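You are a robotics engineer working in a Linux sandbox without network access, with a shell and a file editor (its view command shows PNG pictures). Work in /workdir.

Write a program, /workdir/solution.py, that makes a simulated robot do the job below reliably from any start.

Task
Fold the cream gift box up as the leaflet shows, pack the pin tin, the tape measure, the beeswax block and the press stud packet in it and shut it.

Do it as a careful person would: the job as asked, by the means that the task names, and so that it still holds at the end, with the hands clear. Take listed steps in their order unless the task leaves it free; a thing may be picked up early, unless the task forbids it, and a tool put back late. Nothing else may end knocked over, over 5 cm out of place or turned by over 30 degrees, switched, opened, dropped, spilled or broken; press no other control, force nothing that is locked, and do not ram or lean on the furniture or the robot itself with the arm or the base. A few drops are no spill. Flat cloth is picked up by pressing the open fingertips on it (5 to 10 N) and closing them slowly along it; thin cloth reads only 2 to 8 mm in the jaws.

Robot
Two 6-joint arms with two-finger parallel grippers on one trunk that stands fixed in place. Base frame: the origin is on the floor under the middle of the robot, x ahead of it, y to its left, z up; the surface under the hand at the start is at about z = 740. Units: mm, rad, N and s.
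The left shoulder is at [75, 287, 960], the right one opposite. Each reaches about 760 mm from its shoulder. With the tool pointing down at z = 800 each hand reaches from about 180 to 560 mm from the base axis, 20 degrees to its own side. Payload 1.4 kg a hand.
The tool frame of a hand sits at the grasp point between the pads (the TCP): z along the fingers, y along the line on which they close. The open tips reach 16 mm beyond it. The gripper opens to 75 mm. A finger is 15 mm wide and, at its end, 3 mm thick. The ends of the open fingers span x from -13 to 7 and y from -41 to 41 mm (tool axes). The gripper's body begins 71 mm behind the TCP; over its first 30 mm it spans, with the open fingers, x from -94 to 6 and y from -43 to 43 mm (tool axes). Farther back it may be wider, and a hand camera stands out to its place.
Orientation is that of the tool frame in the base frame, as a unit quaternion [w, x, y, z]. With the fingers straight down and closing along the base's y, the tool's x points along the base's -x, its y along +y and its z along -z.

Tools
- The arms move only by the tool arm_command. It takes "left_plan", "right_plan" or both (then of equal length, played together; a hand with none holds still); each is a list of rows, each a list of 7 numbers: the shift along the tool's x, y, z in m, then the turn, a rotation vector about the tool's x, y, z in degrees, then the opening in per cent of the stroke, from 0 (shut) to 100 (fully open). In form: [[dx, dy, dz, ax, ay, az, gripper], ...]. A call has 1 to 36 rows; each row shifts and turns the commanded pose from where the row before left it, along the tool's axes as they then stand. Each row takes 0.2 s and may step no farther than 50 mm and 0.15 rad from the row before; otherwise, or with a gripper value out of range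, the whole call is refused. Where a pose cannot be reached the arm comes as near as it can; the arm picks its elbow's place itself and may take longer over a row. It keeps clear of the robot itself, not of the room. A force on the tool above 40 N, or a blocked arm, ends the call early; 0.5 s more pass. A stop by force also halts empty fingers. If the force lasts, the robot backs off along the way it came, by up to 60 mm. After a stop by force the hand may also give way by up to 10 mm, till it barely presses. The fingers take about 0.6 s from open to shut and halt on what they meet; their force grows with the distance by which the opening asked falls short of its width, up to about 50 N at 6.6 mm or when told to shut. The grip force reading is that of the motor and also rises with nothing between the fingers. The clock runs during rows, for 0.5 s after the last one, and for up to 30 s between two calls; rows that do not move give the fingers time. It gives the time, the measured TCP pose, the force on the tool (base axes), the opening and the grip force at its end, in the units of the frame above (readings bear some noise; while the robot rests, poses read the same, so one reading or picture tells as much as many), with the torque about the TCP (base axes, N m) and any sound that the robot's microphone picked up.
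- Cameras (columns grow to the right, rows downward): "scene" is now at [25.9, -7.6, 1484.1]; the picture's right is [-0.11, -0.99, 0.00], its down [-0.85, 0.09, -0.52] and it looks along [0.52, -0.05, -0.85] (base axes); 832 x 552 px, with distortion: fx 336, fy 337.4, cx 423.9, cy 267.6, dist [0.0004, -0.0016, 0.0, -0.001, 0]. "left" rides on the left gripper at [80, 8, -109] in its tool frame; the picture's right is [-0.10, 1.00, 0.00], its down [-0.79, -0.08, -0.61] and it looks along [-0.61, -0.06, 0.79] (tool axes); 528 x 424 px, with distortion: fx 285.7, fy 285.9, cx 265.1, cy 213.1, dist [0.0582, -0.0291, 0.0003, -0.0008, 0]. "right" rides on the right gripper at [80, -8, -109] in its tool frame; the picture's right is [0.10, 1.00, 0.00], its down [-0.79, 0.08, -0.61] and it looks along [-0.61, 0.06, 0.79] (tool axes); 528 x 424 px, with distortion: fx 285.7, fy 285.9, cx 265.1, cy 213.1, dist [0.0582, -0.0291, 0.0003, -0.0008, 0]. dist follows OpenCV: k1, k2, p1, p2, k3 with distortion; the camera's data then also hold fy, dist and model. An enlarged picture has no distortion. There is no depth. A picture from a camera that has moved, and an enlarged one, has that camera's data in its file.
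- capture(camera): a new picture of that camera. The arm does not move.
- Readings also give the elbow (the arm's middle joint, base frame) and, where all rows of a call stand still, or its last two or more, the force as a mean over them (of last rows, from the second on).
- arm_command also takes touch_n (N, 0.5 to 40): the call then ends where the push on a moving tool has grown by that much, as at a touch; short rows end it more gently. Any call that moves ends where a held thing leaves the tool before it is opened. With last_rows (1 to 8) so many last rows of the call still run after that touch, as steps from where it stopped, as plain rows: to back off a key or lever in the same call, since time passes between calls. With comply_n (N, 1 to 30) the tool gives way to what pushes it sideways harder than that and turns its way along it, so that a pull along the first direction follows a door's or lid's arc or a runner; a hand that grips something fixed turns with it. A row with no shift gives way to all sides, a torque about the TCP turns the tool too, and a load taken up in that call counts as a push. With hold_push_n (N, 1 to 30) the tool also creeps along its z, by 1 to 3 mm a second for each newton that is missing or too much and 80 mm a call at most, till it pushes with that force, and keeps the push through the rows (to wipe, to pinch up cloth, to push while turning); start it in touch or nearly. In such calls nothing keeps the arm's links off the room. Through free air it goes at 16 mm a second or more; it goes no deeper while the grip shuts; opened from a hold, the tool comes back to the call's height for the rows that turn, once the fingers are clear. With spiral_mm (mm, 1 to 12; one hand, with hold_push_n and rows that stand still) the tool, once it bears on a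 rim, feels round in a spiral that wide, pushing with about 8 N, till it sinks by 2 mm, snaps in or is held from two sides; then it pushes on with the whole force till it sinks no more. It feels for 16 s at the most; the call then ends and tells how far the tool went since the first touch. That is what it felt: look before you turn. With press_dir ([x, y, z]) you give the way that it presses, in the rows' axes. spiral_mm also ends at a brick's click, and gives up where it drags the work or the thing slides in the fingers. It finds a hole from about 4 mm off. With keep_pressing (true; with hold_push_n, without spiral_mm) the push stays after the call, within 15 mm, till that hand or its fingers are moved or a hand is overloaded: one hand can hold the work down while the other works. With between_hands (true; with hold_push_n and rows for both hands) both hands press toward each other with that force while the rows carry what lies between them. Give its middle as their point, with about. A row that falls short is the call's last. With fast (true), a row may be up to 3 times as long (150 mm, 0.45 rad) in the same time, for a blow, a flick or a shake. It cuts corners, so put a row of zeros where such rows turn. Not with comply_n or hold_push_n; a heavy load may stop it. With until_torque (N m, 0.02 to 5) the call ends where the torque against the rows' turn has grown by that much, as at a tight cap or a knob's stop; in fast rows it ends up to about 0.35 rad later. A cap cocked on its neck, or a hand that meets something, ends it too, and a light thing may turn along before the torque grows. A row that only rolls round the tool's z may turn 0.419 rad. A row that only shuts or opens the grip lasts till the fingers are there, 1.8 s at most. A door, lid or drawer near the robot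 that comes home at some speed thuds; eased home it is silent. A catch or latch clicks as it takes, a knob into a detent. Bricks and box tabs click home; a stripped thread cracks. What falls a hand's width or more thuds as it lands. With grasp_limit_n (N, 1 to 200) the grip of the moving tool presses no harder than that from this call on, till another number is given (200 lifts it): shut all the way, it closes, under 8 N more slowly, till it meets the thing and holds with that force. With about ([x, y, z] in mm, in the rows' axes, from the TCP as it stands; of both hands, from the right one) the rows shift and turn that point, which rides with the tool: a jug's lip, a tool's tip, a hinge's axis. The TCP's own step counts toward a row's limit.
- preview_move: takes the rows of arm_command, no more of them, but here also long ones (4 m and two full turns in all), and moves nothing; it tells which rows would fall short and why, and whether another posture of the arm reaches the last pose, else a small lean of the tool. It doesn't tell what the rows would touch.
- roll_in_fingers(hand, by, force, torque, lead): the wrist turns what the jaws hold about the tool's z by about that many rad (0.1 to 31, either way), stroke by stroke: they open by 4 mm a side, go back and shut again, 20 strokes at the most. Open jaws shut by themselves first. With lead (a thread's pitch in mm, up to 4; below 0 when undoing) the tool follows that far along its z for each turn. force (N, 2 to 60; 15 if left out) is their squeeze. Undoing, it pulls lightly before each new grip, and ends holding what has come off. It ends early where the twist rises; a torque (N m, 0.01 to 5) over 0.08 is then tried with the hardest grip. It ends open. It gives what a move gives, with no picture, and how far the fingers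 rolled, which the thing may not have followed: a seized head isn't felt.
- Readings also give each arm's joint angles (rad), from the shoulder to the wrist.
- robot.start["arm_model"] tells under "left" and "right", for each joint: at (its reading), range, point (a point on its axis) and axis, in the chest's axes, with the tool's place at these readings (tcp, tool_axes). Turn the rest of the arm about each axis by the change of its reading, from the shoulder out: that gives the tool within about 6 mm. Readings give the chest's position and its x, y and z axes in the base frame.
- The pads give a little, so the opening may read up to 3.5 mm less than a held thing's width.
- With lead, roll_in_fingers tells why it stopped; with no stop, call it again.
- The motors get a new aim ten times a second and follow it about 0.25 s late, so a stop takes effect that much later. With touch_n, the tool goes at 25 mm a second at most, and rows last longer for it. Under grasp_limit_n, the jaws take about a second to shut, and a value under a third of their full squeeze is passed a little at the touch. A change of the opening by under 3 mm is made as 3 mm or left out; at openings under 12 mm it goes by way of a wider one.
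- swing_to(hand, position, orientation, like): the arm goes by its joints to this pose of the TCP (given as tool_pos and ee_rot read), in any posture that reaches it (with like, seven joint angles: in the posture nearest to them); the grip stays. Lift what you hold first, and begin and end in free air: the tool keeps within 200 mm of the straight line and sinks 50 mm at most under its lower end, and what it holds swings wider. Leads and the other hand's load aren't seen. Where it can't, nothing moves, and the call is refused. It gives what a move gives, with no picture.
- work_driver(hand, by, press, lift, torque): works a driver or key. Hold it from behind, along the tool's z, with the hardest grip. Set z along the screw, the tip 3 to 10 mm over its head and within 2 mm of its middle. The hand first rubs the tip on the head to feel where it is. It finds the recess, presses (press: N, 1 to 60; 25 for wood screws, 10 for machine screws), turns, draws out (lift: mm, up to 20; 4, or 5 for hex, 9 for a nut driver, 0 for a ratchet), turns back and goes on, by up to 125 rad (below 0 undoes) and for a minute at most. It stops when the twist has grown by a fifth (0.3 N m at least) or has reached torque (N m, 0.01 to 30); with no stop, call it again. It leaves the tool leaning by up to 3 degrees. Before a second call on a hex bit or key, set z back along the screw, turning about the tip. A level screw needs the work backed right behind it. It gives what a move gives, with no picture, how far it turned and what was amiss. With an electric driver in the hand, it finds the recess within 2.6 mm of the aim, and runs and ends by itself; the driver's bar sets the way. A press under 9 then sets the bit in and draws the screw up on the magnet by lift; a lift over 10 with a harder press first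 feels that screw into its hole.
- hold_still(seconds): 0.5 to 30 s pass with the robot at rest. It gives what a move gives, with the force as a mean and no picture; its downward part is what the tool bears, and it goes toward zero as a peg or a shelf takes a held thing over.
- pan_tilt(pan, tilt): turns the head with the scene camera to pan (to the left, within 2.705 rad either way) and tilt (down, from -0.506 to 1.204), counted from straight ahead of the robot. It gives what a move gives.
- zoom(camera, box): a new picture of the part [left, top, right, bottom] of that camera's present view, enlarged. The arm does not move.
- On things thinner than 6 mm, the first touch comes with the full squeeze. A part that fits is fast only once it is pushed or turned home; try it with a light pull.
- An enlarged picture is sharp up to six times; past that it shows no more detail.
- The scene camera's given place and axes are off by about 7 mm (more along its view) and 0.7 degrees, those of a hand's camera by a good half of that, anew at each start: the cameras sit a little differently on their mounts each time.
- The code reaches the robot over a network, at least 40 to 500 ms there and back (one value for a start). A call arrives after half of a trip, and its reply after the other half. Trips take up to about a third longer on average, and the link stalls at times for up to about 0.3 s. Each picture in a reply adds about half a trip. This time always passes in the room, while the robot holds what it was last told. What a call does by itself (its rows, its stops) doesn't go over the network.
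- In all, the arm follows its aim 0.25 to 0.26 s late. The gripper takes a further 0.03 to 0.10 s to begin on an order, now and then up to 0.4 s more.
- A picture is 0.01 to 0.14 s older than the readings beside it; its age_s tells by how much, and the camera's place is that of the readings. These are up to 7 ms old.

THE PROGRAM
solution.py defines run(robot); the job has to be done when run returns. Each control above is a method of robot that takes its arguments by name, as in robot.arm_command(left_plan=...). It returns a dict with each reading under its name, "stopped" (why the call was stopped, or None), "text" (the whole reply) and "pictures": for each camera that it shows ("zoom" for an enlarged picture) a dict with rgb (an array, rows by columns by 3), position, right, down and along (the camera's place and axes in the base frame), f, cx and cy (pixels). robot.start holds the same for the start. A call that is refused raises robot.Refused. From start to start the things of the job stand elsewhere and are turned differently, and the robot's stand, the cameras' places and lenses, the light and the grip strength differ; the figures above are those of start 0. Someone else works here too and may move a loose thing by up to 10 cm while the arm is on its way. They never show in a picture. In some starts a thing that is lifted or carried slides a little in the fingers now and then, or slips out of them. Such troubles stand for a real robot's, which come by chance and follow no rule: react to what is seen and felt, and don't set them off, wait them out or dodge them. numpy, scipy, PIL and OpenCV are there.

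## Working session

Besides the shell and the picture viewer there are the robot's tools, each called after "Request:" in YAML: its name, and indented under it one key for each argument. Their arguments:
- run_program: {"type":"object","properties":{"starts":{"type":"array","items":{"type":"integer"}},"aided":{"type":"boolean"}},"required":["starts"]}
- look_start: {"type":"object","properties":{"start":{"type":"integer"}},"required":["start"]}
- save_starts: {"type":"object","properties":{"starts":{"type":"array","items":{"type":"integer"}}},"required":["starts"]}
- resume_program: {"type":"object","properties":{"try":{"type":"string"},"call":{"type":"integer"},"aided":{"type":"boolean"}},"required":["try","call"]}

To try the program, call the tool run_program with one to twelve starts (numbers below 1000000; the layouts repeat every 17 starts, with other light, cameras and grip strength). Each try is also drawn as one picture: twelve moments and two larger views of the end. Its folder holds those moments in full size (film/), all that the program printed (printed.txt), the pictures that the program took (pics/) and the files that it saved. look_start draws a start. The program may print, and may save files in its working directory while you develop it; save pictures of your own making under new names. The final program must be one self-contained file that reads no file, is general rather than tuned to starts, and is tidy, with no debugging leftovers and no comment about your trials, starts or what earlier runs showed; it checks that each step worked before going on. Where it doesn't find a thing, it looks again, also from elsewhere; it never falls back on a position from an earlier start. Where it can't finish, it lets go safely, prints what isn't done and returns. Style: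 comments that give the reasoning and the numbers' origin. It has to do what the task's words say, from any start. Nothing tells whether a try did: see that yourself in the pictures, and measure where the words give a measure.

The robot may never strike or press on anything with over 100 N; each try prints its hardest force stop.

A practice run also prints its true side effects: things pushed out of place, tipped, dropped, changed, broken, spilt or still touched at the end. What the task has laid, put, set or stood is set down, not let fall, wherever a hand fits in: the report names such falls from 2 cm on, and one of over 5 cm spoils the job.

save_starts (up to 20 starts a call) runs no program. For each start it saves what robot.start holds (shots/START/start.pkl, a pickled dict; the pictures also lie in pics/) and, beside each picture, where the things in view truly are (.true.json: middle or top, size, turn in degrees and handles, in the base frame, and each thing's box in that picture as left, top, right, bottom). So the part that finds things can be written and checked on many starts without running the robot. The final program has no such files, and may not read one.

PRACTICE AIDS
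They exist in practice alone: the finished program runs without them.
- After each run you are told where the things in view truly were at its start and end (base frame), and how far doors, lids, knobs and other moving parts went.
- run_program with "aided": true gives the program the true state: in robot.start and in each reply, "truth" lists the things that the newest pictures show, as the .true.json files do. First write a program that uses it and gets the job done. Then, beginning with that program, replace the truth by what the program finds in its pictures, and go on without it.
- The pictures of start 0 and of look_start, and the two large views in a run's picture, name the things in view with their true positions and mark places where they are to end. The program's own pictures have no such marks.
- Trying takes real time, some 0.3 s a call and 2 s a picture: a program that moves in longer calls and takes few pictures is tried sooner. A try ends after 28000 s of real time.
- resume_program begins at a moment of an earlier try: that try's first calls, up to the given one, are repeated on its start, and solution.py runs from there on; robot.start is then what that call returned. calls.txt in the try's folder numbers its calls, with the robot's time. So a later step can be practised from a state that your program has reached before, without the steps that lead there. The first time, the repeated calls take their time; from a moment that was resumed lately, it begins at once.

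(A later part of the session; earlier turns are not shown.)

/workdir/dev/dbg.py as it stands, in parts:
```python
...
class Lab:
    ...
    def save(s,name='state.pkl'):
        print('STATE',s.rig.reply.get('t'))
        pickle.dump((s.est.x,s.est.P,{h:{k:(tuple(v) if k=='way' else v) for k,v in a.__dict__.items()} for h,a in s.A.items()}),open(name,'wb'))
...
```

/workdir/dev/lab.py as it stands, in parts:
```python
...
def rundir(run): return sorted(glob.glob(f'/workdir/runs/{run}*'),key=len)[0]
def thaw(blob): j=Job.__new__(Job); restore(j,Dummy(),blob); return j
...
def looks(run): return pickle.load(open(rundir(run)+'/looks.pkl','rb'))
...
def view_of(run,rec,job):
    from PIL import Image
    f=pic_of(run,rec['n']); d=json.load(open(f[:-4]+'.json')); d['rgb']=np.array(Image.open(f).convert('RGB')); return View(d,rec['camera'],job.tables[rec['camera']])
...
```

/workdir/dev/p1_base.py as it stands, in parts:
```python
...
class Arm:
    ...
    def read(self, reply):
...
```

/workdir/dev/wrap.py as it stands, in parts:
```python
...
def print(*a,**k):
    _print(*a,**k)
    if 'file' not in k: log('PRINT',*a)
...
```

```bash
cd /workdir; sed -n 1,330p dev/p5_fold.py
```

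```text
# ---------------------------------------------------------------- folding the tray

WALL_HANDS = {"near": "right", "far": "left"}
FRONT_WALL = 77.2       # v of the middle of the double front wall


def rest_angle(peak):
    """Where a crease comes to rest after being bent to `peak` degrees: it springs back by about half."""
    return 0.55 * (peak - 7.5)


def crease_torque(degrees):
    """N mm per mm of crease that it takes to hold a crease which has been bent before."""
    return 0.008 * degrees + 0.14


class TrayFolder(Workplace):
    """Steps 2 to 5 of the leaflet. One hand pins the base down while the other folds."""

    def __init__(self, robot):
        super().__init__(robot)
        self.holder = None
        self.lifts = dict.fromkeys(WALL_HANDS, 0)       # attempts to start each side wall

    def hold(self, side, spot, R):
        """Pin the base to the table with shut fingertips, the wrist leant out of the other arm's way."""
        if self.holder == (side, spot):
            return
        self.release()
        for hand in SIDES:
            self.park(hand)
        self.look()
        if not self.placed(11, 5):
            self.slide_blank()
        self.go(side, self.at((*spot, 110), R, 0))
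        self.look()
        self.go(side, self.at((*spot, 110), R), self.at((*spot, 12), R), speed=15, settle=True)
        self.go(side, self.at((*spot, 3), R), speed=3)
        # 14 N outweigh the few newtons that a fold takes; the soft wrist gives out at about 18.
        self.go(side, self.at((*spot, 3), R, push=-14 * Z), speed=3)
        self.holder = side, spot
        self.look()

    def release(self):
        if self.holder:
            side, self.holder = self.holder[0], None
            p = self.arms[side].pose()[0]
            self.go(side, Way(p + 2 * Z, push=NO_PUSH), Way(p + 110 * Z), speed=20)
            self.park(side)

    def scoop(self, side, u, edge, misses, rolls=(0, 0)):
        """Get a fingertip under an edge of the blank that lies flat on the table.

        The pad is pressed against the cut edge and raised, and friction takes the edge along. The first stroke
        leaves it a millimetre up; in the second the finger lies down under it. `rolls` tilt the hand sideways,
        upright and lying down, where the reach or the robot's stand asks for that. After two `misses` the finger
        lies down higher or lower in turn: it either keeps the edge up by friction or wedges in from the table.
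        """
        arm, s = self.arms[side], 1 if side == "right" else -1
        pad, table = np.array([6.0 * (rolls[0] > 0), -30.0 * s, 16.0]), 0.0

        def way(beyond, z, lean=7):
            R = tool(0, lean, 90 * s) @ rot(Y, -np.interp(lean, [7, 30], rolls))
            return self.at((u, edge + s * beyond, table + z), R, 60, point=pad)

        self.go(side, way(-14, 80))
        # The soft arm is sent so far beyond the edge that it presses with 2.7 N, and its sag is made up for.
        give = arm.give(self.axes @ Y) @ self.axes
        beyond, sag = 4 + 2.7 * give[1], 0.5 * s * give[2] / give[1]
        strokes, deeper = 0, 0.0
        for _ in range(5):
            self.go(side, way(-9, 10), way(-8, 5), speed=8, settle=True)
            self.go(side, way(-6, -7), speed=2)
            # That felt for the table, which is not there where the blank overhangs it.
            table = np.clip(self.where(side, pad)[2], -4.5, table + 1)
            self.go(side, way(0, -3 - deeper), way(10, -2 - deeper), way(beyond, (beyond - 10) * sag - 1 - deeper),
                    speed=3)
            if s * (self.where(side, pad)[1] - edge) < beyond / 2:
                strokes += 1
                self.go(side, way(beyond, 2.5 + beyond * sag), speed=1.2, rest=0)
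                if strokes == 2:
                    break
            else:       # the pad has ridden over the edge
                deeper += 1.5
            self.go(side, way(0, 3), way(-8, 5), speed=3, rest=0)
        else:
            raise Trouble("the fingertip does not catch the blank's edge")
        higher = min(beyond, 15) * sag + (0, 0, 5, -3)[misses % 4]
        for far, z, lean in ((beyond, 4, 15), (beyond, 7, 30), (beyond, 9, 45), (beyond + 7, 10, 50), (32, 12, 50)):
            self.go(side, way(far, z + higher, lean), speed=1.5, spin=0.08, rest=0)

    def lift_wall(self, wall):
        """Start a side wall's crease by one of its ears, which is much easier to scoop up than the wall."""
        side = WALL_HANDS[wall]
        arm, s = self.arms[side], 1 if side == "right" else -1
        ear = "near back ear" if wall == "near" else "far front ear"
        raised, opened = self.frame(ear, {ear: 48}), self.angle(wall)     # so steep that the hand clears the table

        def way(slant, grip, above=0.0):
            return self.astride(raised, (-129 * s, -105 * s), 90 * s - slant, s, grip, above)

        def lifted(degrees):
            return carried(held, raised, self.frame(ear, {ear: 48, wall: degrees}))

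        def on_ear(z):
            return self.at((-107 * s, -118 * s, z), tool(0, 30, 90 * s), 0)

        self.doubt([wall, ear], 12)
        self.lifts[wall] += 1
        u, rolls = (-126, (0, -7)) if wall == "near" else (122, (10, 10))
        self.scoop(side, u, -136.3 * s, self.lifts[wall] - 1, rolls)
        slant = next((slant for slant in range(6, -25, -3) if arm.can(way(slant, 16))), 0)
        self.go(side, *[way(slant, grip, grip / 2 - 1) for grip in (55, 40, 28, 16)], speed=5)
        self.go(side, way(slant, 16), speed=5)
        gripped = self.shut(side)
        if gripped:
            held = Way(*arm.pose(), 0, NO_PUSH)
            peak = next((a for a in range(52, 20, -2) if arm.can(lifted(a + 2))), 20)
            self.go(side, *map(lifted, np.linspace(opened, peak, 8)[1:]), speed=8, spin=0.1)
            gripped = arm.width > 0.5
            self.go(side, *map(lifted, np.linspace(peak, rest_angle(peak - 2), 4)[1:]), speed=8, spin=0.1)
            self.expect(wall, rest_angle(peak - 8), 2 if gripped else 8)
            self.expect(ear, 10, 6)
        self.go(side, Way(None, grip=24), rest=2)
        self.go(side, backed(arm.way, 45), backed(arm.way, 45, 20), speed=15)
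        if gripped:
            # An ear left over 28 degrees up would dig into the table and jam the wall, so it is smoothed down
            # again. That is done close to the wall's crease, which then bears almost nothing.
            self.go(side, on_ear(65), on_ear(42), speed=15, settle=True)
            self.go(side, on_ear(3), speed=6, rest=15)
            self.go(side, on_ear(80), speed=15)

    def push_wall(self, wall, peak):
        """Push a started side wall far over the base with one pad, and keep it there while the crease sets."""
        side, s = WALL_HANDS[wall], 1 if wall == "far" else -1
        arm = self.arms[side]

        def pad(grip):
            return np.array([7.0, grip / 2, 16.0])

        def way(out, z, push=(0, 0)):
            # Wide jaws keep the inner finger off the wall while that is low; narrow ones keep the hands apart.
            # The right hand leans toward the robot, away from the left one, as soon as the stand leaves room.
            grip, toward = 66 if out > -5 else 44, 90 * -s - np.interp(out, [20, 60], [20, 0] if s < 0 else [0, 0])
            return self.at((s * (96 + out), 25 * s, z), tool(-90 * s, 38 if s > 0 else 30, toward), grip,
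                           (s * push[0], 0, push[1]), pad(grip))

        def felt():
            """How far the pad has got, and the wall's angle that this tells."""
            now = self.where(side, pad(arm.grip))[[0, 2]] * [s, 1] - [96, 0]
            return now, np.degrees(np.arccos(min(1, (now[0] - 1) / 55))) if now[0] > 1 else bearing(now - [1, CARD])

        angle, force, bias, done = self.angle(wall), 0.5, np.zeros(2), []
        ears = [f"{wall} {end} ear" for end in ("front", "back")]
        self.doubt([wall, *ears], 30)
        out, z = 55 * cs(angle - 8)[0] + 9, np.clip(55 * cs(angle)[1] - 16, 5, 43)
        self.go(side, way(out, 85))
        self.go(side, way(out, z), speed=15, settle=True)
        if angle < 50:
            # Pressed on the wall's edge with 2.4 N, the pad takes it along its arc by friction.
            below, force = 55 * cs(angle)[1] - z, 2.4
            arc = [55 * cs(a) + [1, -below] for a in np.linspace(angle, 58, 6)]
            self.go(side, way(*arc[0]), *[way(*arc[0], (-part * force, 0)) for part in (0.3, 0.6, 1)], speed=4, rest=2)
            self.go(side, *[way(*spot, (-force, 0)) for spot in arc[1:]], speed=3)
            angle = felt()[1]
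        goal = angle
        for _ in range(20):
            # Up to the upright the pad rubs under the wall's edge; from there it bears 42 mm up the wall.
            before, goal = goal, min(angle + 13, peak)
            wanted = (np.array([55 * cs(goal)[0] + 1, np.clip(55 * cs(goal)[1] - 13, 5, 43)]) if goal < 90
                      else 42 * cs(goal) + [1, CARD])
            normal = cs(max(goal, 80) + 90)
            force += 0.02 * (goal - before)
            done.append((goal, way(*wanted + bias, force * normal)))
            self.go(side, done[-1][1], speed=8)
            # How far the pad lags tells the force that is missing.
            now, reached = felt()
            angle, lag, direction = max(angle, reached), wanted - now, self.axes @ [s * normal[0], 0, normal[1]]
            force = np.clip(force + 0.6 * (lag @ normal) / (direction @ arm.give(direction)), 0, 9)
            bias = np.clip(bias + 0.5 * (lag - normal * (lag @ normal)), -8, 8)
            if angle > peak - 2:
                break
        self.rig.wait(20 if wall == "near" else 30)     # gains 10 to 13 degrees; the far wall goes less far over
        back = [step._replace(p=step.p + 3 * Z) for goal, step in done[::-1] if goal > 100]
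        self.go(side, *back, way(0, 48), way(12, 85), speed=10)
        self.expect(wall, rest_angle(angle) + 10, 8)
        for ear in ears:
            self.expect(ear, -25, 15)       # the table has levered them outward

    def side_wall(self, wall):
        side, s, R = ("left", 1, tool(-20, 33, -65)) if wall == "near" else ("right", -1, tool(0, 28, 55))
        if wall == "far":
            self.goal = self.later_goal
        peak = 156
        for _ in range(7):
            flat = self.angle(wall) < 9
            # After two misses the blank is held nearer to the ear, so that it cannot turn away from the finger.
            self.hold(side, (-40 * s if flat and self.lifts[wall] > 1 else 30 * s, 45 * s), R)
            if flat:
                self.lift_wall(wall)
            else:
                self.push_wall(wall, peak)
                peak = min(peak + 6, 170)
            self.park(WALL_HANDS[wall])
            self.look()
            # A wall that leans out would not stop the front wall.
            if self.angle(wall) > 87:
                return
        raise Trouble(f"the {wall} side wall does not stay up")

    def fold_ear(self, side, ear, peak, wait):
        """Sweep an ear in with the pads, then pinch it toward its wall so that it springs back to square."""
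        wall, end, _ = ear.split()
        arm, su, sv = self.arms[side], 1 if wall == "far" else -1, 1 if end == "front" else -1

        def way(spot, z, grip, finger, R, push=(0, 0)):
            """A pad (finger 1: the outer one) at a spot given outward from the corner, along v and inward along u."""
            return self.at((su * (96 + z * cs(self.angle(wall))[0] - spot[1]), sv * (77.3 + spot[0]), z), R, grip,
                           (-su * push[1], sv * push[0], 0), np.array([-6, finger * su * sv * grip / 2, 16]))

        def force(degrees, radius):
            return 62 * crease_torque(degrees) / radius * cs(degrees + 90)

        def low(spot, z, push=(0, 0)):
            # Tilted so that the pad's end touches first, but not toward the robot's stand while that is near.
            tilt = 6 if wall == "far" else np.interp(spot[1], [-40, -10], [0, -9])
            return way(spot, z, 70, 1, rot(Y, tilt) @ tool(-90 * sv, 38), push)

        def swept(degrees):
            # Past the corner the outer finger closes onto the wall's outside and takes the ear's pull.
            return way(38 * cs(degrees), 30, 62 if degrees < 105 else 38 * cs(degrees)[1] - 1, -1, R,
                       force(degrees, 38) * [1, degrees < 90])

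        self.doubt([ear], 40)
        if self.angle(ear) < 40:
            # Pushed near its foot the ear folds; pushed at its top it would tip the wall.
            spot = 30, min(-14, 59 * cs(self.angle(ear))[1] - 12)
            self.go(side, low(spot, 75))
            self.go(side, low(spot, 15), speed=15, settle=True)
            for stroke in ((-15, 0, 15, 30), (45, 60), (75, 90)):
                self.go(side, *[low(42 * cs(a), 15, force(a, 44)) for a in stroke], speed=6)
            self.go(side, *[low(42 * cs(a), 15) for a in (70, 50, 35)], low((40, 24), 75), speed=12)
        R = tool(-90 * sv, 33 if ear == "far front ear" else 30)
        self.expect(wall, 90, 1.5)
        self.go(side, way((50, 28), 75, 62, -1, R))
        self.go(side, way((50, 28), 30, 62, -1, R), speed=15, settle=True)
        for stroke in ((60, 75, 90, 104), (110,), (122, 135)):
            self.go(side, *map(swept, stroke), speed=6, rest=2)
        grips = np.linspace(arm.way.grip, 2 * CARD + 38 * np.tan(np.radians(180 - peak)), 4)[1:]
        self.go(side, *[way((-38, grip), 30, grip, -1, R, (-0.6, 0)) for grip in grips], speed=5, rest=3)
        self.rig.wait(wait)
        self.go(side, *[backed(swept(a), 0) for a in (135, 122, 110)], speed=8)
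        # The outer finger keeps the wall upright till the ear has sprung back. A wall that leans out holds its ears'
        # tips above the rim, where they would get under the inner wall and spoil its fold.
        self.go(side, way((14, 36), 30, 35, -1, R), speed=4)
        self.go(side, way((20, 36), 30, 62, -1, R), way((20, 36), 85, 62, -1, R), speed=10)
        self.expect(ear, 90, 15)

    def ear(self, ear):
        side = "left" if "front" in ear else "right"
        if side == "right":
            self.hold("left", (0, 60), tool(-20, 33, -65))
        else:
            self.hold("right", (-15, -45), tool(10, 28, 70))
        for peak, wait, least in ((161, 6, 84), (163, 8, 78), (165, 15, 72)):
            self.fold_ear(side, ear, peak, wait)
            self.park(side)
            self.look()
            # An ear that stands out over the next wall's crease would keep that wall down.
            if self.angle(ear) > least:
                return
        raise Trouble(f"the {ear} does not stay in")

    def front_way(self, v, z, lean, grip, finger, push=(0, 0), u=0):
        """A pad of the left hand (finger 1: the outer one) at the front wall, the jaws closing along v."""
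        return self.at((u, v, z), tool(0, lean, -90), grip, (0, *push), np.array([0, finger * grip / 2, 16]))

    def inner_face(self, front, top, along):
        """The v and z of a spot on the inner wall's underside, and the way to push it; `top` is its two creases."""
        R, t = self.frame("inner", {"front": front, "rim": top / 2, "inner": top / 2})
        return ((R @ [0, 139.4 + along, -CARD / 2] + t - self.origin) @ self.axes)[1:], (R[:, 2] @ self.axes)[1:]

    def start_front_wall(self):
        """Raise the front wall once, so that it stays half up and leaves room for the fingers behind it."""
        self.hold("right", (-15, -45), tool(10, 28, 70))
        for misses in range(6):
            self.doubt(["front"], 15)
            self.scoop("left", 0, 192.5, misses)
            faces = {a: self.inner_face(a, a / 10, 25) for a in (15, 25, 35, 45, 55, 65, 72, 80)}
            self.go("left", *[self.front_way(*spot, 50, 60, 1, normal * (0.0225 * a + 0.2))
                              for a, (spot, normal) in faces.items()], speed=8)
            self.go("left", *[self.front_way(*faces[a][0], 50, 60, 1) for a in (72, 55, 35)],
                    self.front_way(200, 40, 50, 60, 1), self.front_way(200, 110, 45, 60, 1), speed=15)
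            self.expect("front", 30, 14)
            self.park("left")
            self.look()
            if self.angle("front") > 22:
                return
        raise Trouble("the front wall does not come up")

    def roll_inner_wall(self):
        """Push the front wall against the side walls, and roll the inner wall over the ears down to the floor."""
        arm, way = self.arms["left"], self.front_way
        if self.angle("rim") + self.angle("inner") < 50:
            self.go("left", way(200, 110, 45, 8, -1))
            self.go("left", way(200, 42, 45, 8, -1), way(185, 42, 45, 8, -1), speed=15, settle=True)
            faces = {a: self.inner_face(a, (a - 35) / 5.3, 30) for a in (35, 45, 57, 69, 80, 88)}
            self.go("left", *[way(*spot + [3, 0], 45, 8, -1, normal * (0.019 * a + 0.17))
                              for a, (spot, normal) in faces.items()], speed=6, rest=2)
            force, angle, goal = 2.0, 10, 10
        else:
            # Rolled before, it has sprung back to a shelf over the ears, which the open jaws come round.
            self.go("left", way(175, 110, 45, 74, 1))
            self.go("left", way(175, 60, 45, 74, 1), way(135, 28, 45, 74, 1), speed=15, settle=True)
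            self.go("left", way(110, 28, 45, 74, 1), way(81, 30, 45, 74, 1, (-3, 0)), way(81, 40, 25, 52, 1, (-3, 0)),
                    speed=5, rest=2)
            force, angle, goal = 3.5, 100, 100
        for _ in range(26):
            before, goal = goal, min(angle + 14, 135)
            force += 0.02 * (goal - before)
            (v, z), normal = self.inner_face(90, goal, 34)
            lean = np.interp(goal, [10, 90, 135], [45, 15, 0])
            # The outer finger comes down well outside the front wall, and closes onto it once it is past the top.
            outer = np.interp(goal, [104, 122], [89, 81])
            grip = np.clip((outer - v) / cs(lean)[0], 6, 60) if goal >= 85 else np.interp(goal, [10, 50], [8, 50])
            push = min(force * normal[0], -1.5), force * normal[1]
            self.go("left", way(v + 3 * (goal < 80), z, lean, grip, -1, push), speed=6)
            now = self.where("left", np.array([0, -arm.width / 2, 16]))[1:]
            angle = max(angle, bearing((now[1] - 57.5, 77.8 - now[0])) + 2)
```

```bash
cd /workdir; sed -n 331,648p dev/p5_fold.py
```

```text
            direction = self.axes @ np.r_[0, normal]
            force = np.clip(force + 0.6 * ((v, z) - now) @ normal / (direction @ arm.give(direction)), 0, 14)
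            if angle > 122:
                break
        # Should the tabs not take, the creases spring back to about half of what they have been bent.
        for crease, degrees in (("front", 48), ("rim", 0.4 * angle), ("inner", 0.45 * angle)):
            self.expect(crease, degrees, 15)
        if angle <= 122:
            raise Trouble("the inner wall does not roll over")
        for z, force in ((28, 7), (18, 8), (10, 8), (5, 8), (5, 12)):
            self.go("left", way(80, z, 0, 25, 1, (-1.5, -force)), speed=5, rest=2)
            if self.where("left")[2] < 8:
                break
        for grip in (20, 16, 12, 8, 4, 0):
            self.go("left", way(80, 5, 0, grip, 1, (-1.5, -2)), speed=5, rest=2)

    def lock_tabs(self):
        """Pinch the double wall so lightly that the inner layer can slide, and draw it down into the slots."""
        arm, way = self.arms["left"], self.front_way
        for u, squeeze in ((0, 7), (0, 12), (-35, 7), (35, 7)):
            self.rig.let_go("left", 14)
            self.go("left", way(85, 14, 0, 14, 1, u=u), speed=8, rest=2)
            self.go("left", way(FRONT_WALL, 14, 0, 0, 0, u=u), speed=8, rest=10, squeeze=squeeze)
            if not 4 < arm.width < 9:       # two layers of card and the ears between them
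                break
            for force in (5, 9, 12, 15):
                if self.rig.clicks < 2:
                    self.go("left", way(FRONT_WALL, 12, 0, 0, 0, (0, -force), u), speed=4, rest=3)
            if self.rig.clicks >= 2:
                break
        self.rig.let_go("left", 24)
        self.go("left", way(88, 10, 0, 24, 1, u=u), way(88, 90, 0, 24, 1, u=u), speed=15)

    def inner_wall(self):
        if self.rig.clicks < 2:
            self.hold("right", (-15, -45), tool(10, 28, 70))
            self.doubt(["front", "rim", "inner"], 25)
            self.roll_inner_wall()
            self.lock_tabs()
        if self.rig.clicks < 2:
            raise Trouble("the tabs have not clicked into their slots")
        for crease in CREASES:
            if crease in ("near", "far", "front", "rim", "inner") or "ear" in crease.split():
                self.expect(crease, 90, 1.5)
        self.release()
        self.park("left")
        self.look()


# ---------------------------------------------------------------- the lid

# For each panel of the lid: where the jaws take it and the fingers' heading, on the flat blank; how far it is
# bent, and for how long; the back wall's angle, and the tray's place at the beginning and at the end of that.
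# Tray and back wall move along so that the right wrist stays within its range and off its own shoulder, and the
# lid off the robot's stand.
# The flap is bent only a little: its spring against the front wall is what keeps the lid shut.
Bend = namedtuple("Bend", "spot pointing peak wait least back start end")
BENDS = {
    "near wing": Bend((-128, -254), 68, 164, 30, 86, 24, place_of(365, -50, 16), place_of(365, -50, -6)),
    "far wing": Bend((127, -255), 97, 162, 30, 86, 64, place_of(388, 6, -28), place_of(388, 6, -28)),
    "flap": Bend((0, -312), 60, 110, 0, 45, 32, place_of(383, -50, 5), place_of(383, -50, 5)),
}
PACKING_PLACE = place_of(365, -70, -8)      # the left hand reaches into the tray, and the right one behind the lid


class LidFolder(Workplace):
    """Steps 6 to 8 of the leaflet. The left hand holds and turns the tray by its front wall."""

    def __init__(self, robot):
        super().__init__(robot)
        self.has_tray = False

    def take_tray(self):
        if not self.has_tray:
            R = tool(0, 0, -90)
            self.go("left", self.at((0, FRONT_WALL, 100), R, 36))
            self.look()
            self.go("left", self.at((0, FRONT_WALL, 100), R), self.at((0, FRONT_WALL, 18), R), speed=15, settle=True)
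            self.has_tray = self.shut("left", 25)
            if not self.has_tray:
                raise Trouble("the front wall is not between the fingers")
            self.look()

    def leave_tray(self):
        if self.has_tray:
            self.has_tray = False
            self.rig.let_go("left", 24)
            self.go("left", backed(self.arms["left"].way, 70), speed=15)
            self.park("left")

    def tray_way(self, place=None, tilt=0.0):
        """The left hand's way point for another place or tilt of the tray."""
        way = carried(self.arms["left"].way, self.frame("base"), self.frame("base", {"base": tilt}, place))
        return way._replace(push=NO_PUSH)

    def move_tray(self, goal):
        self.take_tray()
        for _ in range(3):
            if np.linalg.norm((self.place - goal)[:2]) < 8 and abs(self.place[2] - goal[2]) < 0.06:
                return
            self.go("left", *map(self.tray_way, np.linspace(self.place, goal, 5)), speed=8, spin=0.06, rest=2,
                    settle=True)
            self.est.forget(PLACE, [4, 4, 0.03], goal)
            self.look()
        raise Trouble("the tray does not follow the hand")

    def set_tray_ready(self):
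        self.move_tray(PACKING_PLACE)
        self.leave_tray()

    def raise_lid(self):
        """Tip the tray so that the right hand gets under the flap, and raise back wall and lid by it."""
        pad = np.array([0.0, -37.0, 16.0])

        def under(v, z):
            return self.at((0, v, z), tool(0, 50, 90), 74, point=pad)

        def lifted(back, lid, force=0.0):
            R, t = self.frame("flap", {"back": back, "lid": lid, "flap": lid / 6})
            return self.at((R @ [0, -305, -1] + t - self.origin) @ self.axes, tool(0, 50, 90) @ rot(Y, -min(back, 20)),
                           74, force * R[:, 2] @ self.axes, pad)

        self.move_tray(place_of(365, -110, -12))
        for _ in range(3):
            self.doubt(["back"], 15)
            self.go("right", under(-353, 90))
            self.go("right", under(-346, 6), speed=15, settle=True)
            level = self.tray_way()
            self.go("left", self.tray_way(tilt=8), speed=4, spin=0.04, rest=2)
            self.go("right", under(-301, 8), speed=8)
            self.go("left", level, level._replace(push=-12 * Z), speed=4, spin=0.04)
            self.go("right", *[lifted(a, min(0.7 * a, 11), 0.8) for a in (6, 12, *range(20, 90, 10))],
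                    lifted(90, 15, 0.8), speed=12)
            self.rig.wait(5)
            self.go("right", *[lifted(a, (a - 40) / 4.5) for a in (80, 70, 60, 50, 42)], speed=15)
            self.go("right", backed(self.arms["right"].way, 70), speed=15)
            self.go("left", level, speed=4)
            self.expect("back", 30, 14)
            self.expect("lid", 6, 3)
            self.park("right")
            self.look()
            if self.angle("back") > 25:
                return
        raise Trouble("the back wall does not come up")

    def eased(self, way):
        """A way point of the right hand, rolled about the jaws' axis as little as brings it into reach."""
        ways = (way._replace(R=way.R @ rot(Y, degrees)) for degrees in (0, 10, -10, 20, -20, 30, -30))
        return next(filter(self.arms["right"].can, ways), way)

    def bend(self, panel, more):
        """Take a wing or the flap between the jaws and swing it about its crease."""
        arm, plan = self.arms["right"], BENDS[panel]
        peak, swing = plan.peak + more, plan.end - plan.start

        def share(degrees):
            return np.clip((degrees - 30) / 100, 0, 1)

        def place(degrees):
            return here + swing * (share(degrees) - share(first))

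        def way(degrees, place, grip=None):
            angles = {panel: degrees, "back": np.interp(degrees, [90, peak], [back, plan.back])}
            return self.astride(self.frame(panel, angles, place), plan.spot, plan.pointing, 1, grip)

        self.move_tray(plan.start + swing * share(self.angle(panel)))
        here, first, back = self.place, self.angle(panel), self.angle("back")
        self.doubt([panel], 30)
        self.doubt(["back", "lid", "flap"], 6)      # these are carried along, or brushed by the hand
        take = way(first, here, 44)
        if panel == "flap":
            # In line with the flap of a low lid, the wrist would lie on the table and the camera at the robot's
            # stand. So the hand slopes down by at least 33 degrees, and the jaws begin the bend as they shut.
            first = max(first, 33 - back - self.angle("lid"))
            take = take._replace(R=way(first, here).R)
        self.go("right", self.eased(backed(take, 50)), speed=20)
        self.go("right", take, speed=12, settle=True)
        if self.shut("right"):
            # Steps this small are one row each for both hands, which keeps them in time.
            stroke = np.linspace(first, peak, 34)[1:]
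            stroke = stroke[:max(1, arm.gets_through([way(a, place(a)) for a in stroke]))]
            top, rest = stroke[-1], rest_angle(stroke[-1]) + (9 if plan.wait else 2)
            self.rig.move(speed=20, spin=0.13, right=[way(a, place(a)) for a in stroke],
                          left=[self.tray_way(place(a)) for a in stroke])
            self.est.x[PLACE] = place(top)
            if plan.wait:
                self.rig.wait(plan.wait)
            self.go("right", *[way(a, place(top)) for a in np.linspace(top, rest, 8)[1:]], speed=10, spin=0.1)
            self.expect(panel, rest, 8)
        self.go("right", Way(None, grip=24), rest=2)
        self.go("right", self.eased(backed(arm.way, 50)), speed=15)

    def lid_panel(self, panel):
        for more in (0, 4, 8):
            self.bend(panel, more)
            self.park("right")
            self.look()
            if self.angle(panel) > BENDS[panel].least:
                return
        raise Trouble(f"the lid's {panel} does not stay folded")

    def behind_lid(self, degrees, along=80, force=0.0):
        """The right hand's shut tips on the lid's outside; `degrees` runs from 0, flat open, to 180, shut."""
        back = min(90, degrees - np.interp(degrees, [20, 60, 104], [4, 8, 14]))
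        normal = cs(90 - degrees)
        spot = [-79.6, CARD / 2] + 55 * cs(180 - back) + along * cs(180 - degrees) - 2 * normal
        return self.at((0, *spot), tool(0, 50, 90), 0, (0, *force * normal))

    def lid_corner(self, rise, flap, force=0.7, thrust=0.0, up=0.0, wider=0.0):
        """The left hand astride the corner of lid and flap: one pad 23 mm up the lid, one 33 mm down the flap."""
        corner = [-79.6, 56.5] + 151.4 * cs(rise)
        a = corner - 23 * cs(rise) + cs(rise + 90)
        b = corner + 33 * cs(rise - flap) + cs(rise - flap + 90)
        return self.at((0, *(a + b) / 2 + [0, up]), tool(0, -bearing(b - a), -90), np.linalg.norm(b - a) + wider,
                       (0, *force * cs(rise - 90) - thrust * cs(rise)))

    def lid_rise(self, lid, flap):
        """Look at the nearly shut box, with the lid's and the flap's creases expected near these angles."""
        self.expect("back", 88, 2)
        self.expect("lid", lid, 12)
        self.expect("flap", flap, 14)
        self.look()
        return 180 - self.angle("back") - self.angle("lid")

    def swing_lid(self):
        """Bring the lid over till its wings are inside the side walls; the left hand keeps the tray from sliding."""
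        def before_wall(v, z):
            return self.at((0, v, z), tool(0, 45, -90), 0)

        self.go("left", before_wall(105, 110))
        self.look()
        self.go("left", before_wall(105, 80), before_wall(92, 48), speed=15, settle=True)
        self.go("left", before_wall(82, 48), speed=3)
        opened = self.angle("back") + self.angle("lid")
        if opened < 70:
            beneath = [backed(self.behind_lid(opened, along), 0, up)
                       for along, up in ((175, 55), (175, -25), (135, -20))]
            self.go("right", *beneath[:2], speed=20, settle=True)
            self.go("right", beneath[2], speed=8)
        else:
            self.go("right", self.behind_lid(opened - 25), speed=20, settle=True)
        self.go("right", *[self.behind_lid(a, np.interp(a, [30, 95], [135, 80]), np.interp(a, [30, 110], [0.5, 2]))
                           for a in np.linspace(min(opened, 135), 142, 16)], speed=9)
        # The box slides a little against the soft hand, so the last bit is done by sight.
        degrees = 150
        for _ in range(5):
            self.go("right", self.behind_lid(degrees, force=2), speed=6, rest=2)
            rise = self.lid_rise(62, 60)
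            if abs(rise - 29) < 4:
                break
            degrees += np.clip(0.6 * (rise - 29), -4, 4)
        else:
            raise Trouble("the lid does not come over")
        # The push is now steep enough for the table's friction to hold the box.
        self.go("left", before_wall(95, 48), speed=4)
        self.go("left", before_wall(115, 55), before_wall(140, 190), speed=20)
        if abs(self.lid_rise(62, 60) - 29) > 8:
            raise Trouble("the box has slid from under the lid")

    def tuck_flap(self):
        """Pinch the flap under the lid, lower it behind the front wall, and hand the lid over to the right hand."""
        def behind_wall(v, z, force=0.0):
            return self.at((0, v, z), tool(0, 50, 90), 0, force * Y)

        corner = self.lid_corner
        above = corner(28, 62, 0, up=60)
        self.go("left", above._replace(p=above.p + 20 * self.axes[:, 1], R=self.axes @ tool(0, 25, -90)), speed=20)
        self.go("left", corner(28, 66, 0, up=26, wider=4), speed=10, settle=True)
        self.go("left", corner(28, 66, 0.5, wider=2), speed=5, rest=2)
        # The pads would slide off the corner unless they are thrust onto it; the right hand takes that thrust.
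        self.go("right", backed(self.arms["right"].way, 20), behind_wall(-110, 95), speed=12)
        self.lid_rise(62, 64)
        self.go("right", behind_wall(-105, 70), behind_wall(-96, 44), speed=12, settle=True)
        self.go("right", behind_wall(-82, 44, 0.3), speed=3)
        for rise, flap, thrust in ((28, 76, 1.5), (28, 86, 2.5), (28, 97, 3), (28, 108, 3),
                                   (22, 108, 2.5), (17, 108, 2.5), (13, 108, 2.5), (13, 108, 0)):
            self.rig.move(left=[corner(rise, flap, thrust=thrust)], right=[behind_wall(-82, 44, thrust)],
                          speed=4.5, rest=2)
        self.go("right", behind_wall(-95, 50), behind_wall(-95, 90), self.behind_lid(150), self.behind_lid(158),
                speed=12)
        self.go("right", self.behind_lid(165, force=1), speed=5, rest=2)
        loose = corner(13, 108, 0, wider=6)
        self.go("left", loose, backed(loose, 50), speed=8, rest=2)
        self.lid_rise(78, 95)
        if self.angle("flap") < 70:     # it has sprung out again; pressing the lid now would flatten it
            raise Trouble("the flap is not behind the front wall")

    def press_lid(self):
        def over_wall(z, force=0.0):
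            return self.at((0, 60, z), tool(0, 30, -90), 0, -force * Z)

        for degrees in (173, 179):
            self.go("right", self.behind_lid(degrees, force=2.5), speed=4, rest=2)
        self.go("left", over_wall(90))
        self.go("left", over_wall(66), speed=10, settle=True)
        for force in (3, 7):
            self.go("left", over_wall(57, force), speed=5, rest=2)
        way = self.arms["right"].way
        self.go("right", backed(way, 0, 10), backed(way, 90), speed=12)
        self.go("left", over_wall(60), over_wall(150), speed=8)

    def shut_lid(self):
        if self.angle("back") > 70:     # an attempt has failed, and the lid has probably sprung open again
            for crease, degrees in (("back", 42), ("lid", rest_angle(self.angle("lid"))), ("flap", 58)):
                self.expect(crease, degrees, 12)
            self.look()
        off = self.place - PACKING_PLACE
        if np.linalg.norm(off[:2]) > 35 or abs(off[2]) > 0.2:
            self.set_tray_ready()
        self.swing_lid()
        self.tuck_flap()
        self.press_lid()
        for side in SIDES:
            self.park(side)
        self.rig.wait(5)        # a lid that does not hold has risen by then
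        if self.lid_rise(80, 88) > 6.5:
            raise Trouble("the lid does not stay shut")
```

```bash
cd /workdir; ls runs | grep ^081; cat /tmp/extra1.py; cat dev/lg.sh; cat dev/mk.py; cat dev/wrap.py; cat dev/lab.py
```

```text
081_start4250
081_start4252
081_start4253
081_start4255
081_start4256
081_start4259
081_start4260
081_start4262
081_start4263
081_start4264
_init=Job.__init__
def _i(s,robot):
    _init(s,robot); G['k']=(0,2,3)[int(abs(robot.start['left_tool_pos'][0])*10)%3]; s.lifts=dict.fromkeys(WALL_HANDS,G['k']); log('VARIANT',G['k']); _print('variant',G['k'])
Job.__init__=_i
def _scoop(s,side,u,edge,misses,rolls=(0,0)): return _Job.scoop(s,side,u,edge,misses+(G['k'] if u==0 else 0),rolls)
Job.scoop=_scoop
_lock=Job.lock_tabs
def _l(s):
    if G.get('once'): return _lock(s)
    G['once']=1; s.rig.let_go('left',24); s.go('left',s.front_way(88,10,0,24,1),s.front_way(88,90,0,24,1),speed=15)
Job.lock_tabs=_l
#!/bin/bash
# lg.sh RUN[_startN] [from to] : brief log (steps, looks, texts) or the calls from..to
f=$(ls /workdir/runs/$1/log.txt /workdir/runs/$1_*/log.txt 2>/dev/null | head -1)
if [ -z "$2" ]; then grep -E "^(==|--|PRINT|   LOOK|   ITEMS|    find_item)|heard|reach|meet|blocked|force" $f | grep -vE "^   LOOK [^:]*$|raise |Trouble:" | sed -E 's/\[ */[/g; s/  */ /g; s/, cpu [0-9]+//; s/\. / /g; s/\.\]/]/g' | cut -c1-${W:-150}
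else awk -v a=$2 -v b=$3 '$1+0>0{n=$1+0} n>=a&&n<=b' $f | grep -vE "^[0-9]+ [0-9]+ [a-z_]+ (zoom|capture) *$|^  File|^    [a-z]+[ .(]|^ +[~^]|^Traceback|Trouble:|^$" | sed -E 's/ f w/ w/g; s/\[ */[/g; s/  */ /g; s/\. / /g; s/\.\]/]/g; s/^([0-9]+) [0-9]+ /\1 /' | cut -c1-${W:-150}; fi
#!/usr/bin/env python3
"""mk.py | mk.py final | mk.py RUN (list states) | mk.py RUN CALL [code] ; env LAST=step to stop before"""
import sys,pickle,glob,base64,ast,os
os.chdir('/workdir'); a=sys.argv[1:]
src='\n\n'.join(open(f).read().strip('\n')+'\n' for f in sorted(glob.glob('dev/p[1-6]_*.py')))
if a[:1]!=['final']:
    blob=None
    if a:
        d=(glob.glob(f'runs/{a[0]}')+glob.glob(f'runs/{a[0]}_*'))[0]; S=pickle.load(open(d+'/states.pkl','rb'))
        if len(a)==1: print(d,*[f'{k}:{v[0][:22]}' for k,v in S.items()],sep=' | '); sys.exit()
        blob=base64.b64encode(S[int(a[1])][1]).decode(); print(d,a[1],S[int(a[1])][0])
    src+=f"\nBLOB={blob!r}\nCODE={(a[2] if len(a)>2 else None)!r}\nLAST={os.environ.get('LAST')}\nEXTRA={(open(os.environ['EXTRA']).read() if 'EXTRA' in os.environ else None)!r}\n"+open('dev/wrap.py').read()
ast.parse(src); open('solution.py','w').write(src); print('built',len(src.split('\n')),'lines')


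# ================================================================ dev wrapper
import base64, pickle, sys, time, traceback
np.set_printoptions(precision=1, suppress=True, linewidth=250)
TN={'back wall':'back','front wall':'front','right side':'near','left side':'far','wall top':'rim','inner wall':'inner','right back ear':'near back ear','right front ear':'near front ear','left back ear':'far back ear','left front ear':'far front ear','right lid wing':'near wing','left lid wing':'far wing','lid':'lid','lid flap':'flap'}
SHORT={k:(''.join(w[0] for w in k.split()) if ' ' in k else k) for k in CREASES}
LOGF=open('log.txt','w'); STATES={}; LOOKS=[]; G={}
def log(*a): print(*a,file=LOGF,flush=True)
_print=print
def print(*a,**k):
    _print(*a,**k)
    if 'file' not in k: log('PRINT',*a)
class Spy:
    def __init__(s,r,n): s.r,s.n,s.t,s.ang,s.place,s.things,s.pending=r,n,0,{},None,{},None; s.take(r.start)
    def take(s,r):
        s.t=r.get('t') or s.t; ch={}
        for t in r.get('truth',[]):
            if t['name']=='cream gift box': s.place=np.array([*t['centre'][:2],t['yaw']%360-180,t['tilt']])
            elif 'now' in t:
                k=TN[t['name'][15:]]
                if abs(t['now']-s.ang.get(k,0))>0.7: ch[k]=s.ang[k]=t['now']
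            elif t['name'] in ITEMS: s.things[t['name']]=t
        return ch
    def flush(s):
        if s.pending is None: return
        (k,kw,r,who,ch),s.pending=s.pending,None; job=G.get('job'); o=''
        for h in SIDES:
            if h+'_plan' in kw:
                a=job.arms[h]; A=job.axes; o+=f"{h[0].upper()}{job.where(h).round().astype(int)} e{(a.pose()[0]-a.way.p)@A} f{a.way.push@A if a.way.push.any() else ''} w{a.width:.1f} "
        txt=[l[:150] for l in r.get('text','').split('\n') if l.strip() and not l.startswith(('t:','left_','right_','chest','head','truth','picture','left joints','right joints','stops so far'))] if k in('arm_command','hold_still') else []
        log(s.n,f'{s.t:.0f}',who,k if k!='arm_command' else '',o,*[f'{SHORT[c]}={v:.0f}' for c,v in ch.items()],*txt)
    def __getattr__(s,k):
        f=getattr(s.r,k)
        if k in('Refused','start'): return f
        def g(**kw):
            s.flush(); fr=sys._getframe(1)
            while fr.f_code.co_name in('move','go','settle','wait','picture','zoom','shut','let_go','<listcomp>','<dictcomp>'): fr=fr.f_back
            r=f(**kw); s.n+=1; s.pending=(k,kw,r,fr.f_code.co_name,s.take(r)); return r
        return g
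def enc(o):
    if isinstance(o,(Way,Sighting)): return ('@'+type(o).__name__,tuple(o))
    if isinstance(o,View): return ('@View',dict({k:v for k,v in o.__dict__.items() if k in('camera','f','centre','dist','p','R')},rgb=np.zeros((*o.rgb.shape[:2],0))))
    if isinstance(o,Arm): return ('@Arm',enc(o.__dict__))
    if isinstance(o,dict): return {k:enc(v) for k,v in o.items()}
    return o
def dec(o):
    if isinstance(o,dict): return {k:dec(v) for k,v in o.items()}
    if isinstance(o,tuple) and o and isinstance(o[0],str) and o[0].startswith('@'):
        c=globals()[o[0][1:]]
        if c in(Way,Sighting): return c(*o[1])
        n=c.__new__(c); n.berth=32.0; n.__dict__.update(dec(o[1])); return n
    return o
def snap(job): return pickle.dumps((enc({k:v for k,v in job.__dict__.items() if k not in('robot','rig','est')}),job.est.x,job.est.P,job.rig.clicks,G.get('step',0),job.robot.n,job.robot.ang))
def restore(job,robot,blob):
    d,x,P,clicks,G['first'],n,ang=pickle.loads(blob); job.__dict__.update(dec(d)); job.robot=robot; robot.n=n; robot.ang=dict(ang,**robot.ang)
    job.rig=Rig.__new__(Rig); job.rig.robot,job.rig.arms,job.rig.clicks=robot,job.arms,clicks; job.est=Estimate(job.rig); job.est.x,job.est.P=x,P; job.est.seen=x[FOLDS].copy(); job.__dict__.setdefault('later_goal',job.goal); job.__dict__.setdefault('lifts',dict.fromkeys(WALL_HANDS,0))
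_Job=Job
class Job(_Job):
    def __init__(s,robot):
        G['job']=s
        if BLOB: restore(s,robot,base64.b64decode(BLOB))
        else: _Job.__init__(s,robot)
    def steps(s):
        def wrap(i,name,f):
            def g():
                G['step']=i; s.robot.flush(); log(f'== STEP {i} {name} (call {s.robot.n}, cpu {time.process_time():.0f})'); STATES[s.robot.n]=(name,snap(s))
                try: f()
                except Exception: s.robot.flush(); log(traceback.format_exc(limit=-4)); raise
            return name,g
        out=[wrap(i,*x) for i,x in enumerate(_Job.steps(s))][G.get('first',0):LAST]
        if CODE: out[0]=wrap(G.get('first',0),'custom',lambda:exec(CODE,globals(),{'job':s}))
        return out
    def look(s):
        sp=s.robot; spread=np.sqrt(np.diag(s.est.P))[FOLDS]; before=s.est.x[FOLDS].copy()
        try: _Job.look(s)
        finally:
            sp.flush(); o=f'   LOOK {s.place*[1,1,57.3]}'
            if sp.place is not None: o+=f' d{s.place*[1,1,57.3]-sp.place[:3]}'+(f' tilt{sp.place[3]}' if sp.place[3] else '')
            log(o,*[f'{SHORT[k]}:{np.degrees(b):.0f}>{s.angle(k):.0f}/{sp.ang.get(k,0):.0f}' for k,d,b in zip(CREASES,spread,before) if d>.04 or abs(s.angle(k)-sp.ang.get(k,s.angle(k)))>5])
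    def see_items(s):
        try: return _Job.see_items(s)
        finally:
            s.robot.flush(); T=s.robot.things
            log('   ITEMS',*[f"{k.split()[0]}{v.xy}{v.yaw:.0f} s{v.score:.2f}"+(f" d{v.xy-T[k]['centre'][:2]}" if k in T else '') for k,v in s.items.items()])
def marked(name):
    f=getattr(_Job,name)
    def g(s,*a,**k):
        s.robot.flush(); log(f'-- {name}',*[x for x in a if isinstance(x,(str,int))],f'(call {s.robot.n})'); STATES.setdefault(s.robot.n,(name,snap(s))); return f(s,*a,**k)
    setattr(Job,name,g)
for _n in 'lift_wall push_wall fold_ear roll_inner_wall lock_tabs bend swing_lid tuck_flap press_lid pick put stand_back'.split(): marked(_n)
def spied(name):
    f=getattr(Estimate,name)
    def g(s,view,*a,**k):
        job=G['job']; sp=job.robot; rec=dict(fn=name,n=sp.n,state=snap(job),place=sp.place,things=dict(sp.things),camera=view.camera,args=[tuple(x) if isinstance(x,tuple) else x for x in a],kw=k)
        r=f(s,view,*a,**k); who=sys._getframe(1).f_code.co_name
        if who!='see_box': LOOKS.append(rec)
        if who in('calibrate','pick','find_blank'):
            sp.flush(); log('   ',name,r if name!='find_item' or r is None else f"{r.xy} {r.yaw} s{r.score:.2f}",*([(s.x[OFFSET[view.camera]]*1000).round(),s.x[PLACE]*[1,1,57.3]] if name=='see_outline' else []))
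        return r
    setattr(Estimate,name,g)
for _n in('see_box','see_outline','find_item'): spied(_n)
_note=Rig.note
JLOG=[]; ROWS={h:[] for h in SIDES}
_row=Arm.row
def row(s,a,b,grip):
    if sys._getframe(1).f_code.co_name!='<genexpr>': ROWS[s.side].append(b.copy())
    return _row(s,a,b,grip)
Arm.row=row
def note(s,r):
    _note(s,r); sp=s.robot
    for h,a in s.arms.items():
        JLOG.append(dict(n=sp.n,who=sp.pending and sp.pending[3],side=h,rows=np.array(ROWS[h]),command=a.command.copy(),aim=a.aim.copy(),drag=a.drag.copy(),q=a.q.copy(),lead=a.lead.copy(),push=a.way.push,width=a.width,force=a.force,stopped=r.get('stopped'),z=a.pose()[0][2]-TABLE_Z,settle=sys._getframe(2).f_code.co_name=='settle')); ROWS[h]=[]
    sp.flush(); return r
Rig.note=note
if EXTRA: exec(EXTRA)
_run=run
def run(robot):
    sp=Spy(robot,0)
    try: _run(sp)
    finally:
        sp.flush(); pickle.dump(STATES,open('states.pkl','wb')); pickle.dump(LOOKS,open('looks.pkl','wb')); pickle.dump(JLOG,open('joints.pkl','wb')); _print(f'calls {sp.n} t {sp.t:.0f} cpu {time.process_time():.0f}')
# offline helpers: exec this.  load(run,call) -> job restored from states.pkl / looks.pkl
import pickle,glob,json,sys,os,io
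src=''.join(open(f).read() for f in sorted(glob.glob('/workdir/dev/p[1-6]_*.py'))); src=src.replace('< beyond / 2','< 1e9') if 'dry' in sys.argv[0] else src; exec(compile(src,'sol','exec'))
exec(open('/workdir/dev/coll.py').read())
_w=open('/workdir/dev/wrap.py').read(); G={}
exec(_w[_w.index('def enc('):_w.index('_Job=Job')]); exec(_w[_w.index('TN={'):_w.index('LOGF=')])
np.set_printoptions(precision=1,suppress=True,linewidth=220)
class Dummy: n=0; ang={}
def rundir(run): return sorted(glob.glob(f'/workdir/runs/{run}*'),key=len)[0]
def thaw(blob): j=Job.__new__(Job); restore(j,Dummy(),blob); return j
def load(run,call): return thaw(pickle.load(open(rundir(run)+'/states.pkl','rb'))[call][1])
def looks(run): return pickle.load(open(rundir(run)+'/looks.pkl','rb'))
def pic_of(run,n):
    fs=[f for f in sorted(glob.glob(rundir(run)+'/pics/*.png'),key=lambda f:int(os.path.basename(f).split('_')[0])) if not os.path.basename(f).startswith('000')]
    ns=[int(l.split()[0]) for l in open(rundir(run)+'/calls.txt') if l.split()[-1] in('zoom','capture')]
    return dict(zip(ns[::-1],fs[::-1]))[n]
def view_of(run,rec,job):
    from PIL import Image
    f=pic_of(run,rec['n']); d=json.load(open(f[:-4]+'.json')); d['rgb']=np.array(Image.open(f).convert('RGB')); return View(d,rec['camera'],job.tables[rec['camera']])
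def gaps(job,frames=None,**ways):
    qs={h:job.arms[h].ik(w.p,w.R,job.arms[h].aim+job.arms[h].offset) for h,w in ways.items()}
    if any(q is None for q in qs.values()): return 'unreachable'
    return ' '.join(f'{k}={d:.0f}({n})' for k,(d,n) in clear(job.arms,{h:q-job.arms[h].offset for h,q in qs.items()},{h:w.grip for h,w in ways.items()},frames).items() if d<70)
```

View /workdir/runs/081_start4260/pics/005_scene.png

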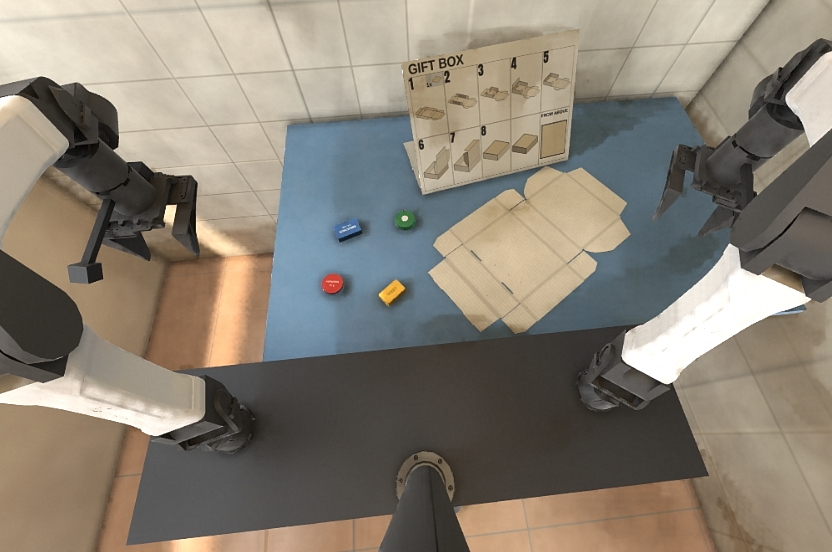

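```bash
cd /workdir; cat > /tmp/m.py <<'E'
exec(open('/workdir/dev/lab.py').read())
from PIL import Image
run='081_start4260'
L=looks(run); print([(r['fn'],r['n']) for r in L])
j=thaw(L[0]['state'])
print(j.tables, np.exp(j.tables['scene'])-6)
v=view_of(run,L[0],j)
m=np.zeros_like(v.rgb); m[v.table]=(0,0,255); m[v.card]=(255,255,0); m[v.floor]=(255,0,0)
s=np.array(Image.open(rundir(run)+'/pics/000_scene.png').convert('RGB'))
Image.fromarray(np.vstack([m,s])).save('m1.png')
for name,(x,y) in dict(card=(520,240),card2=(590,210),table=(350,180),table2=(620,130),wall=(200,60),floor=(200,300)).items():
    print(name,v.rgb[y,x],np.round(v.tint[y-3:y+4,x-3:x+4].mean((0,1))*100), v.warm[y,x].round(2))
E
python3 /tmp/m.py; ls runs/081_start4260/pics
```

```text
[('see_box', 4), ('see_box', 6), ('see_box', 8), ('see_box', 14), ('see_box', 16), ('see_box', 18), ('see_box', 24), ('see_box', 26), ('see_box', 28)]
{'scene': array([4.4, 4.7, 4.9], dtype=float32), 'right': array([4.6, 4.7, 4.9], dtype=float32), 'left': array([5. , 5.2, 5.4], dtype=float32)} [ 73.7 100.8 133.6]
card [208 185 151] [ 40. -47.] 0.87
card2 [201 182 147] [ 40. -47.] 0.87
table [ 99 122 135] [ 10. -16.] 0.26
table2 [76 90 97] [ 13. -21.] 0.33
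wall [221 211 192] [ 34. -36.] 0.7
floor [148 111  81] [ 57. -55.] 1.13
000_left.json
000_left.png
000_right.json
000_right.png
000_scene.json
000_scene.png
005_scene.json
005_scene.png
007_scene.json
007_scene.png
010_scene.json
010_scene.png
017_scene.json
017_scene.png
019_scene.json
019_scene.png
022_scene.json
022_scene.png
029_scene.json
029_scene.png
031_scene.json
031_scene.png
034_scene.json
034_scene.png
```

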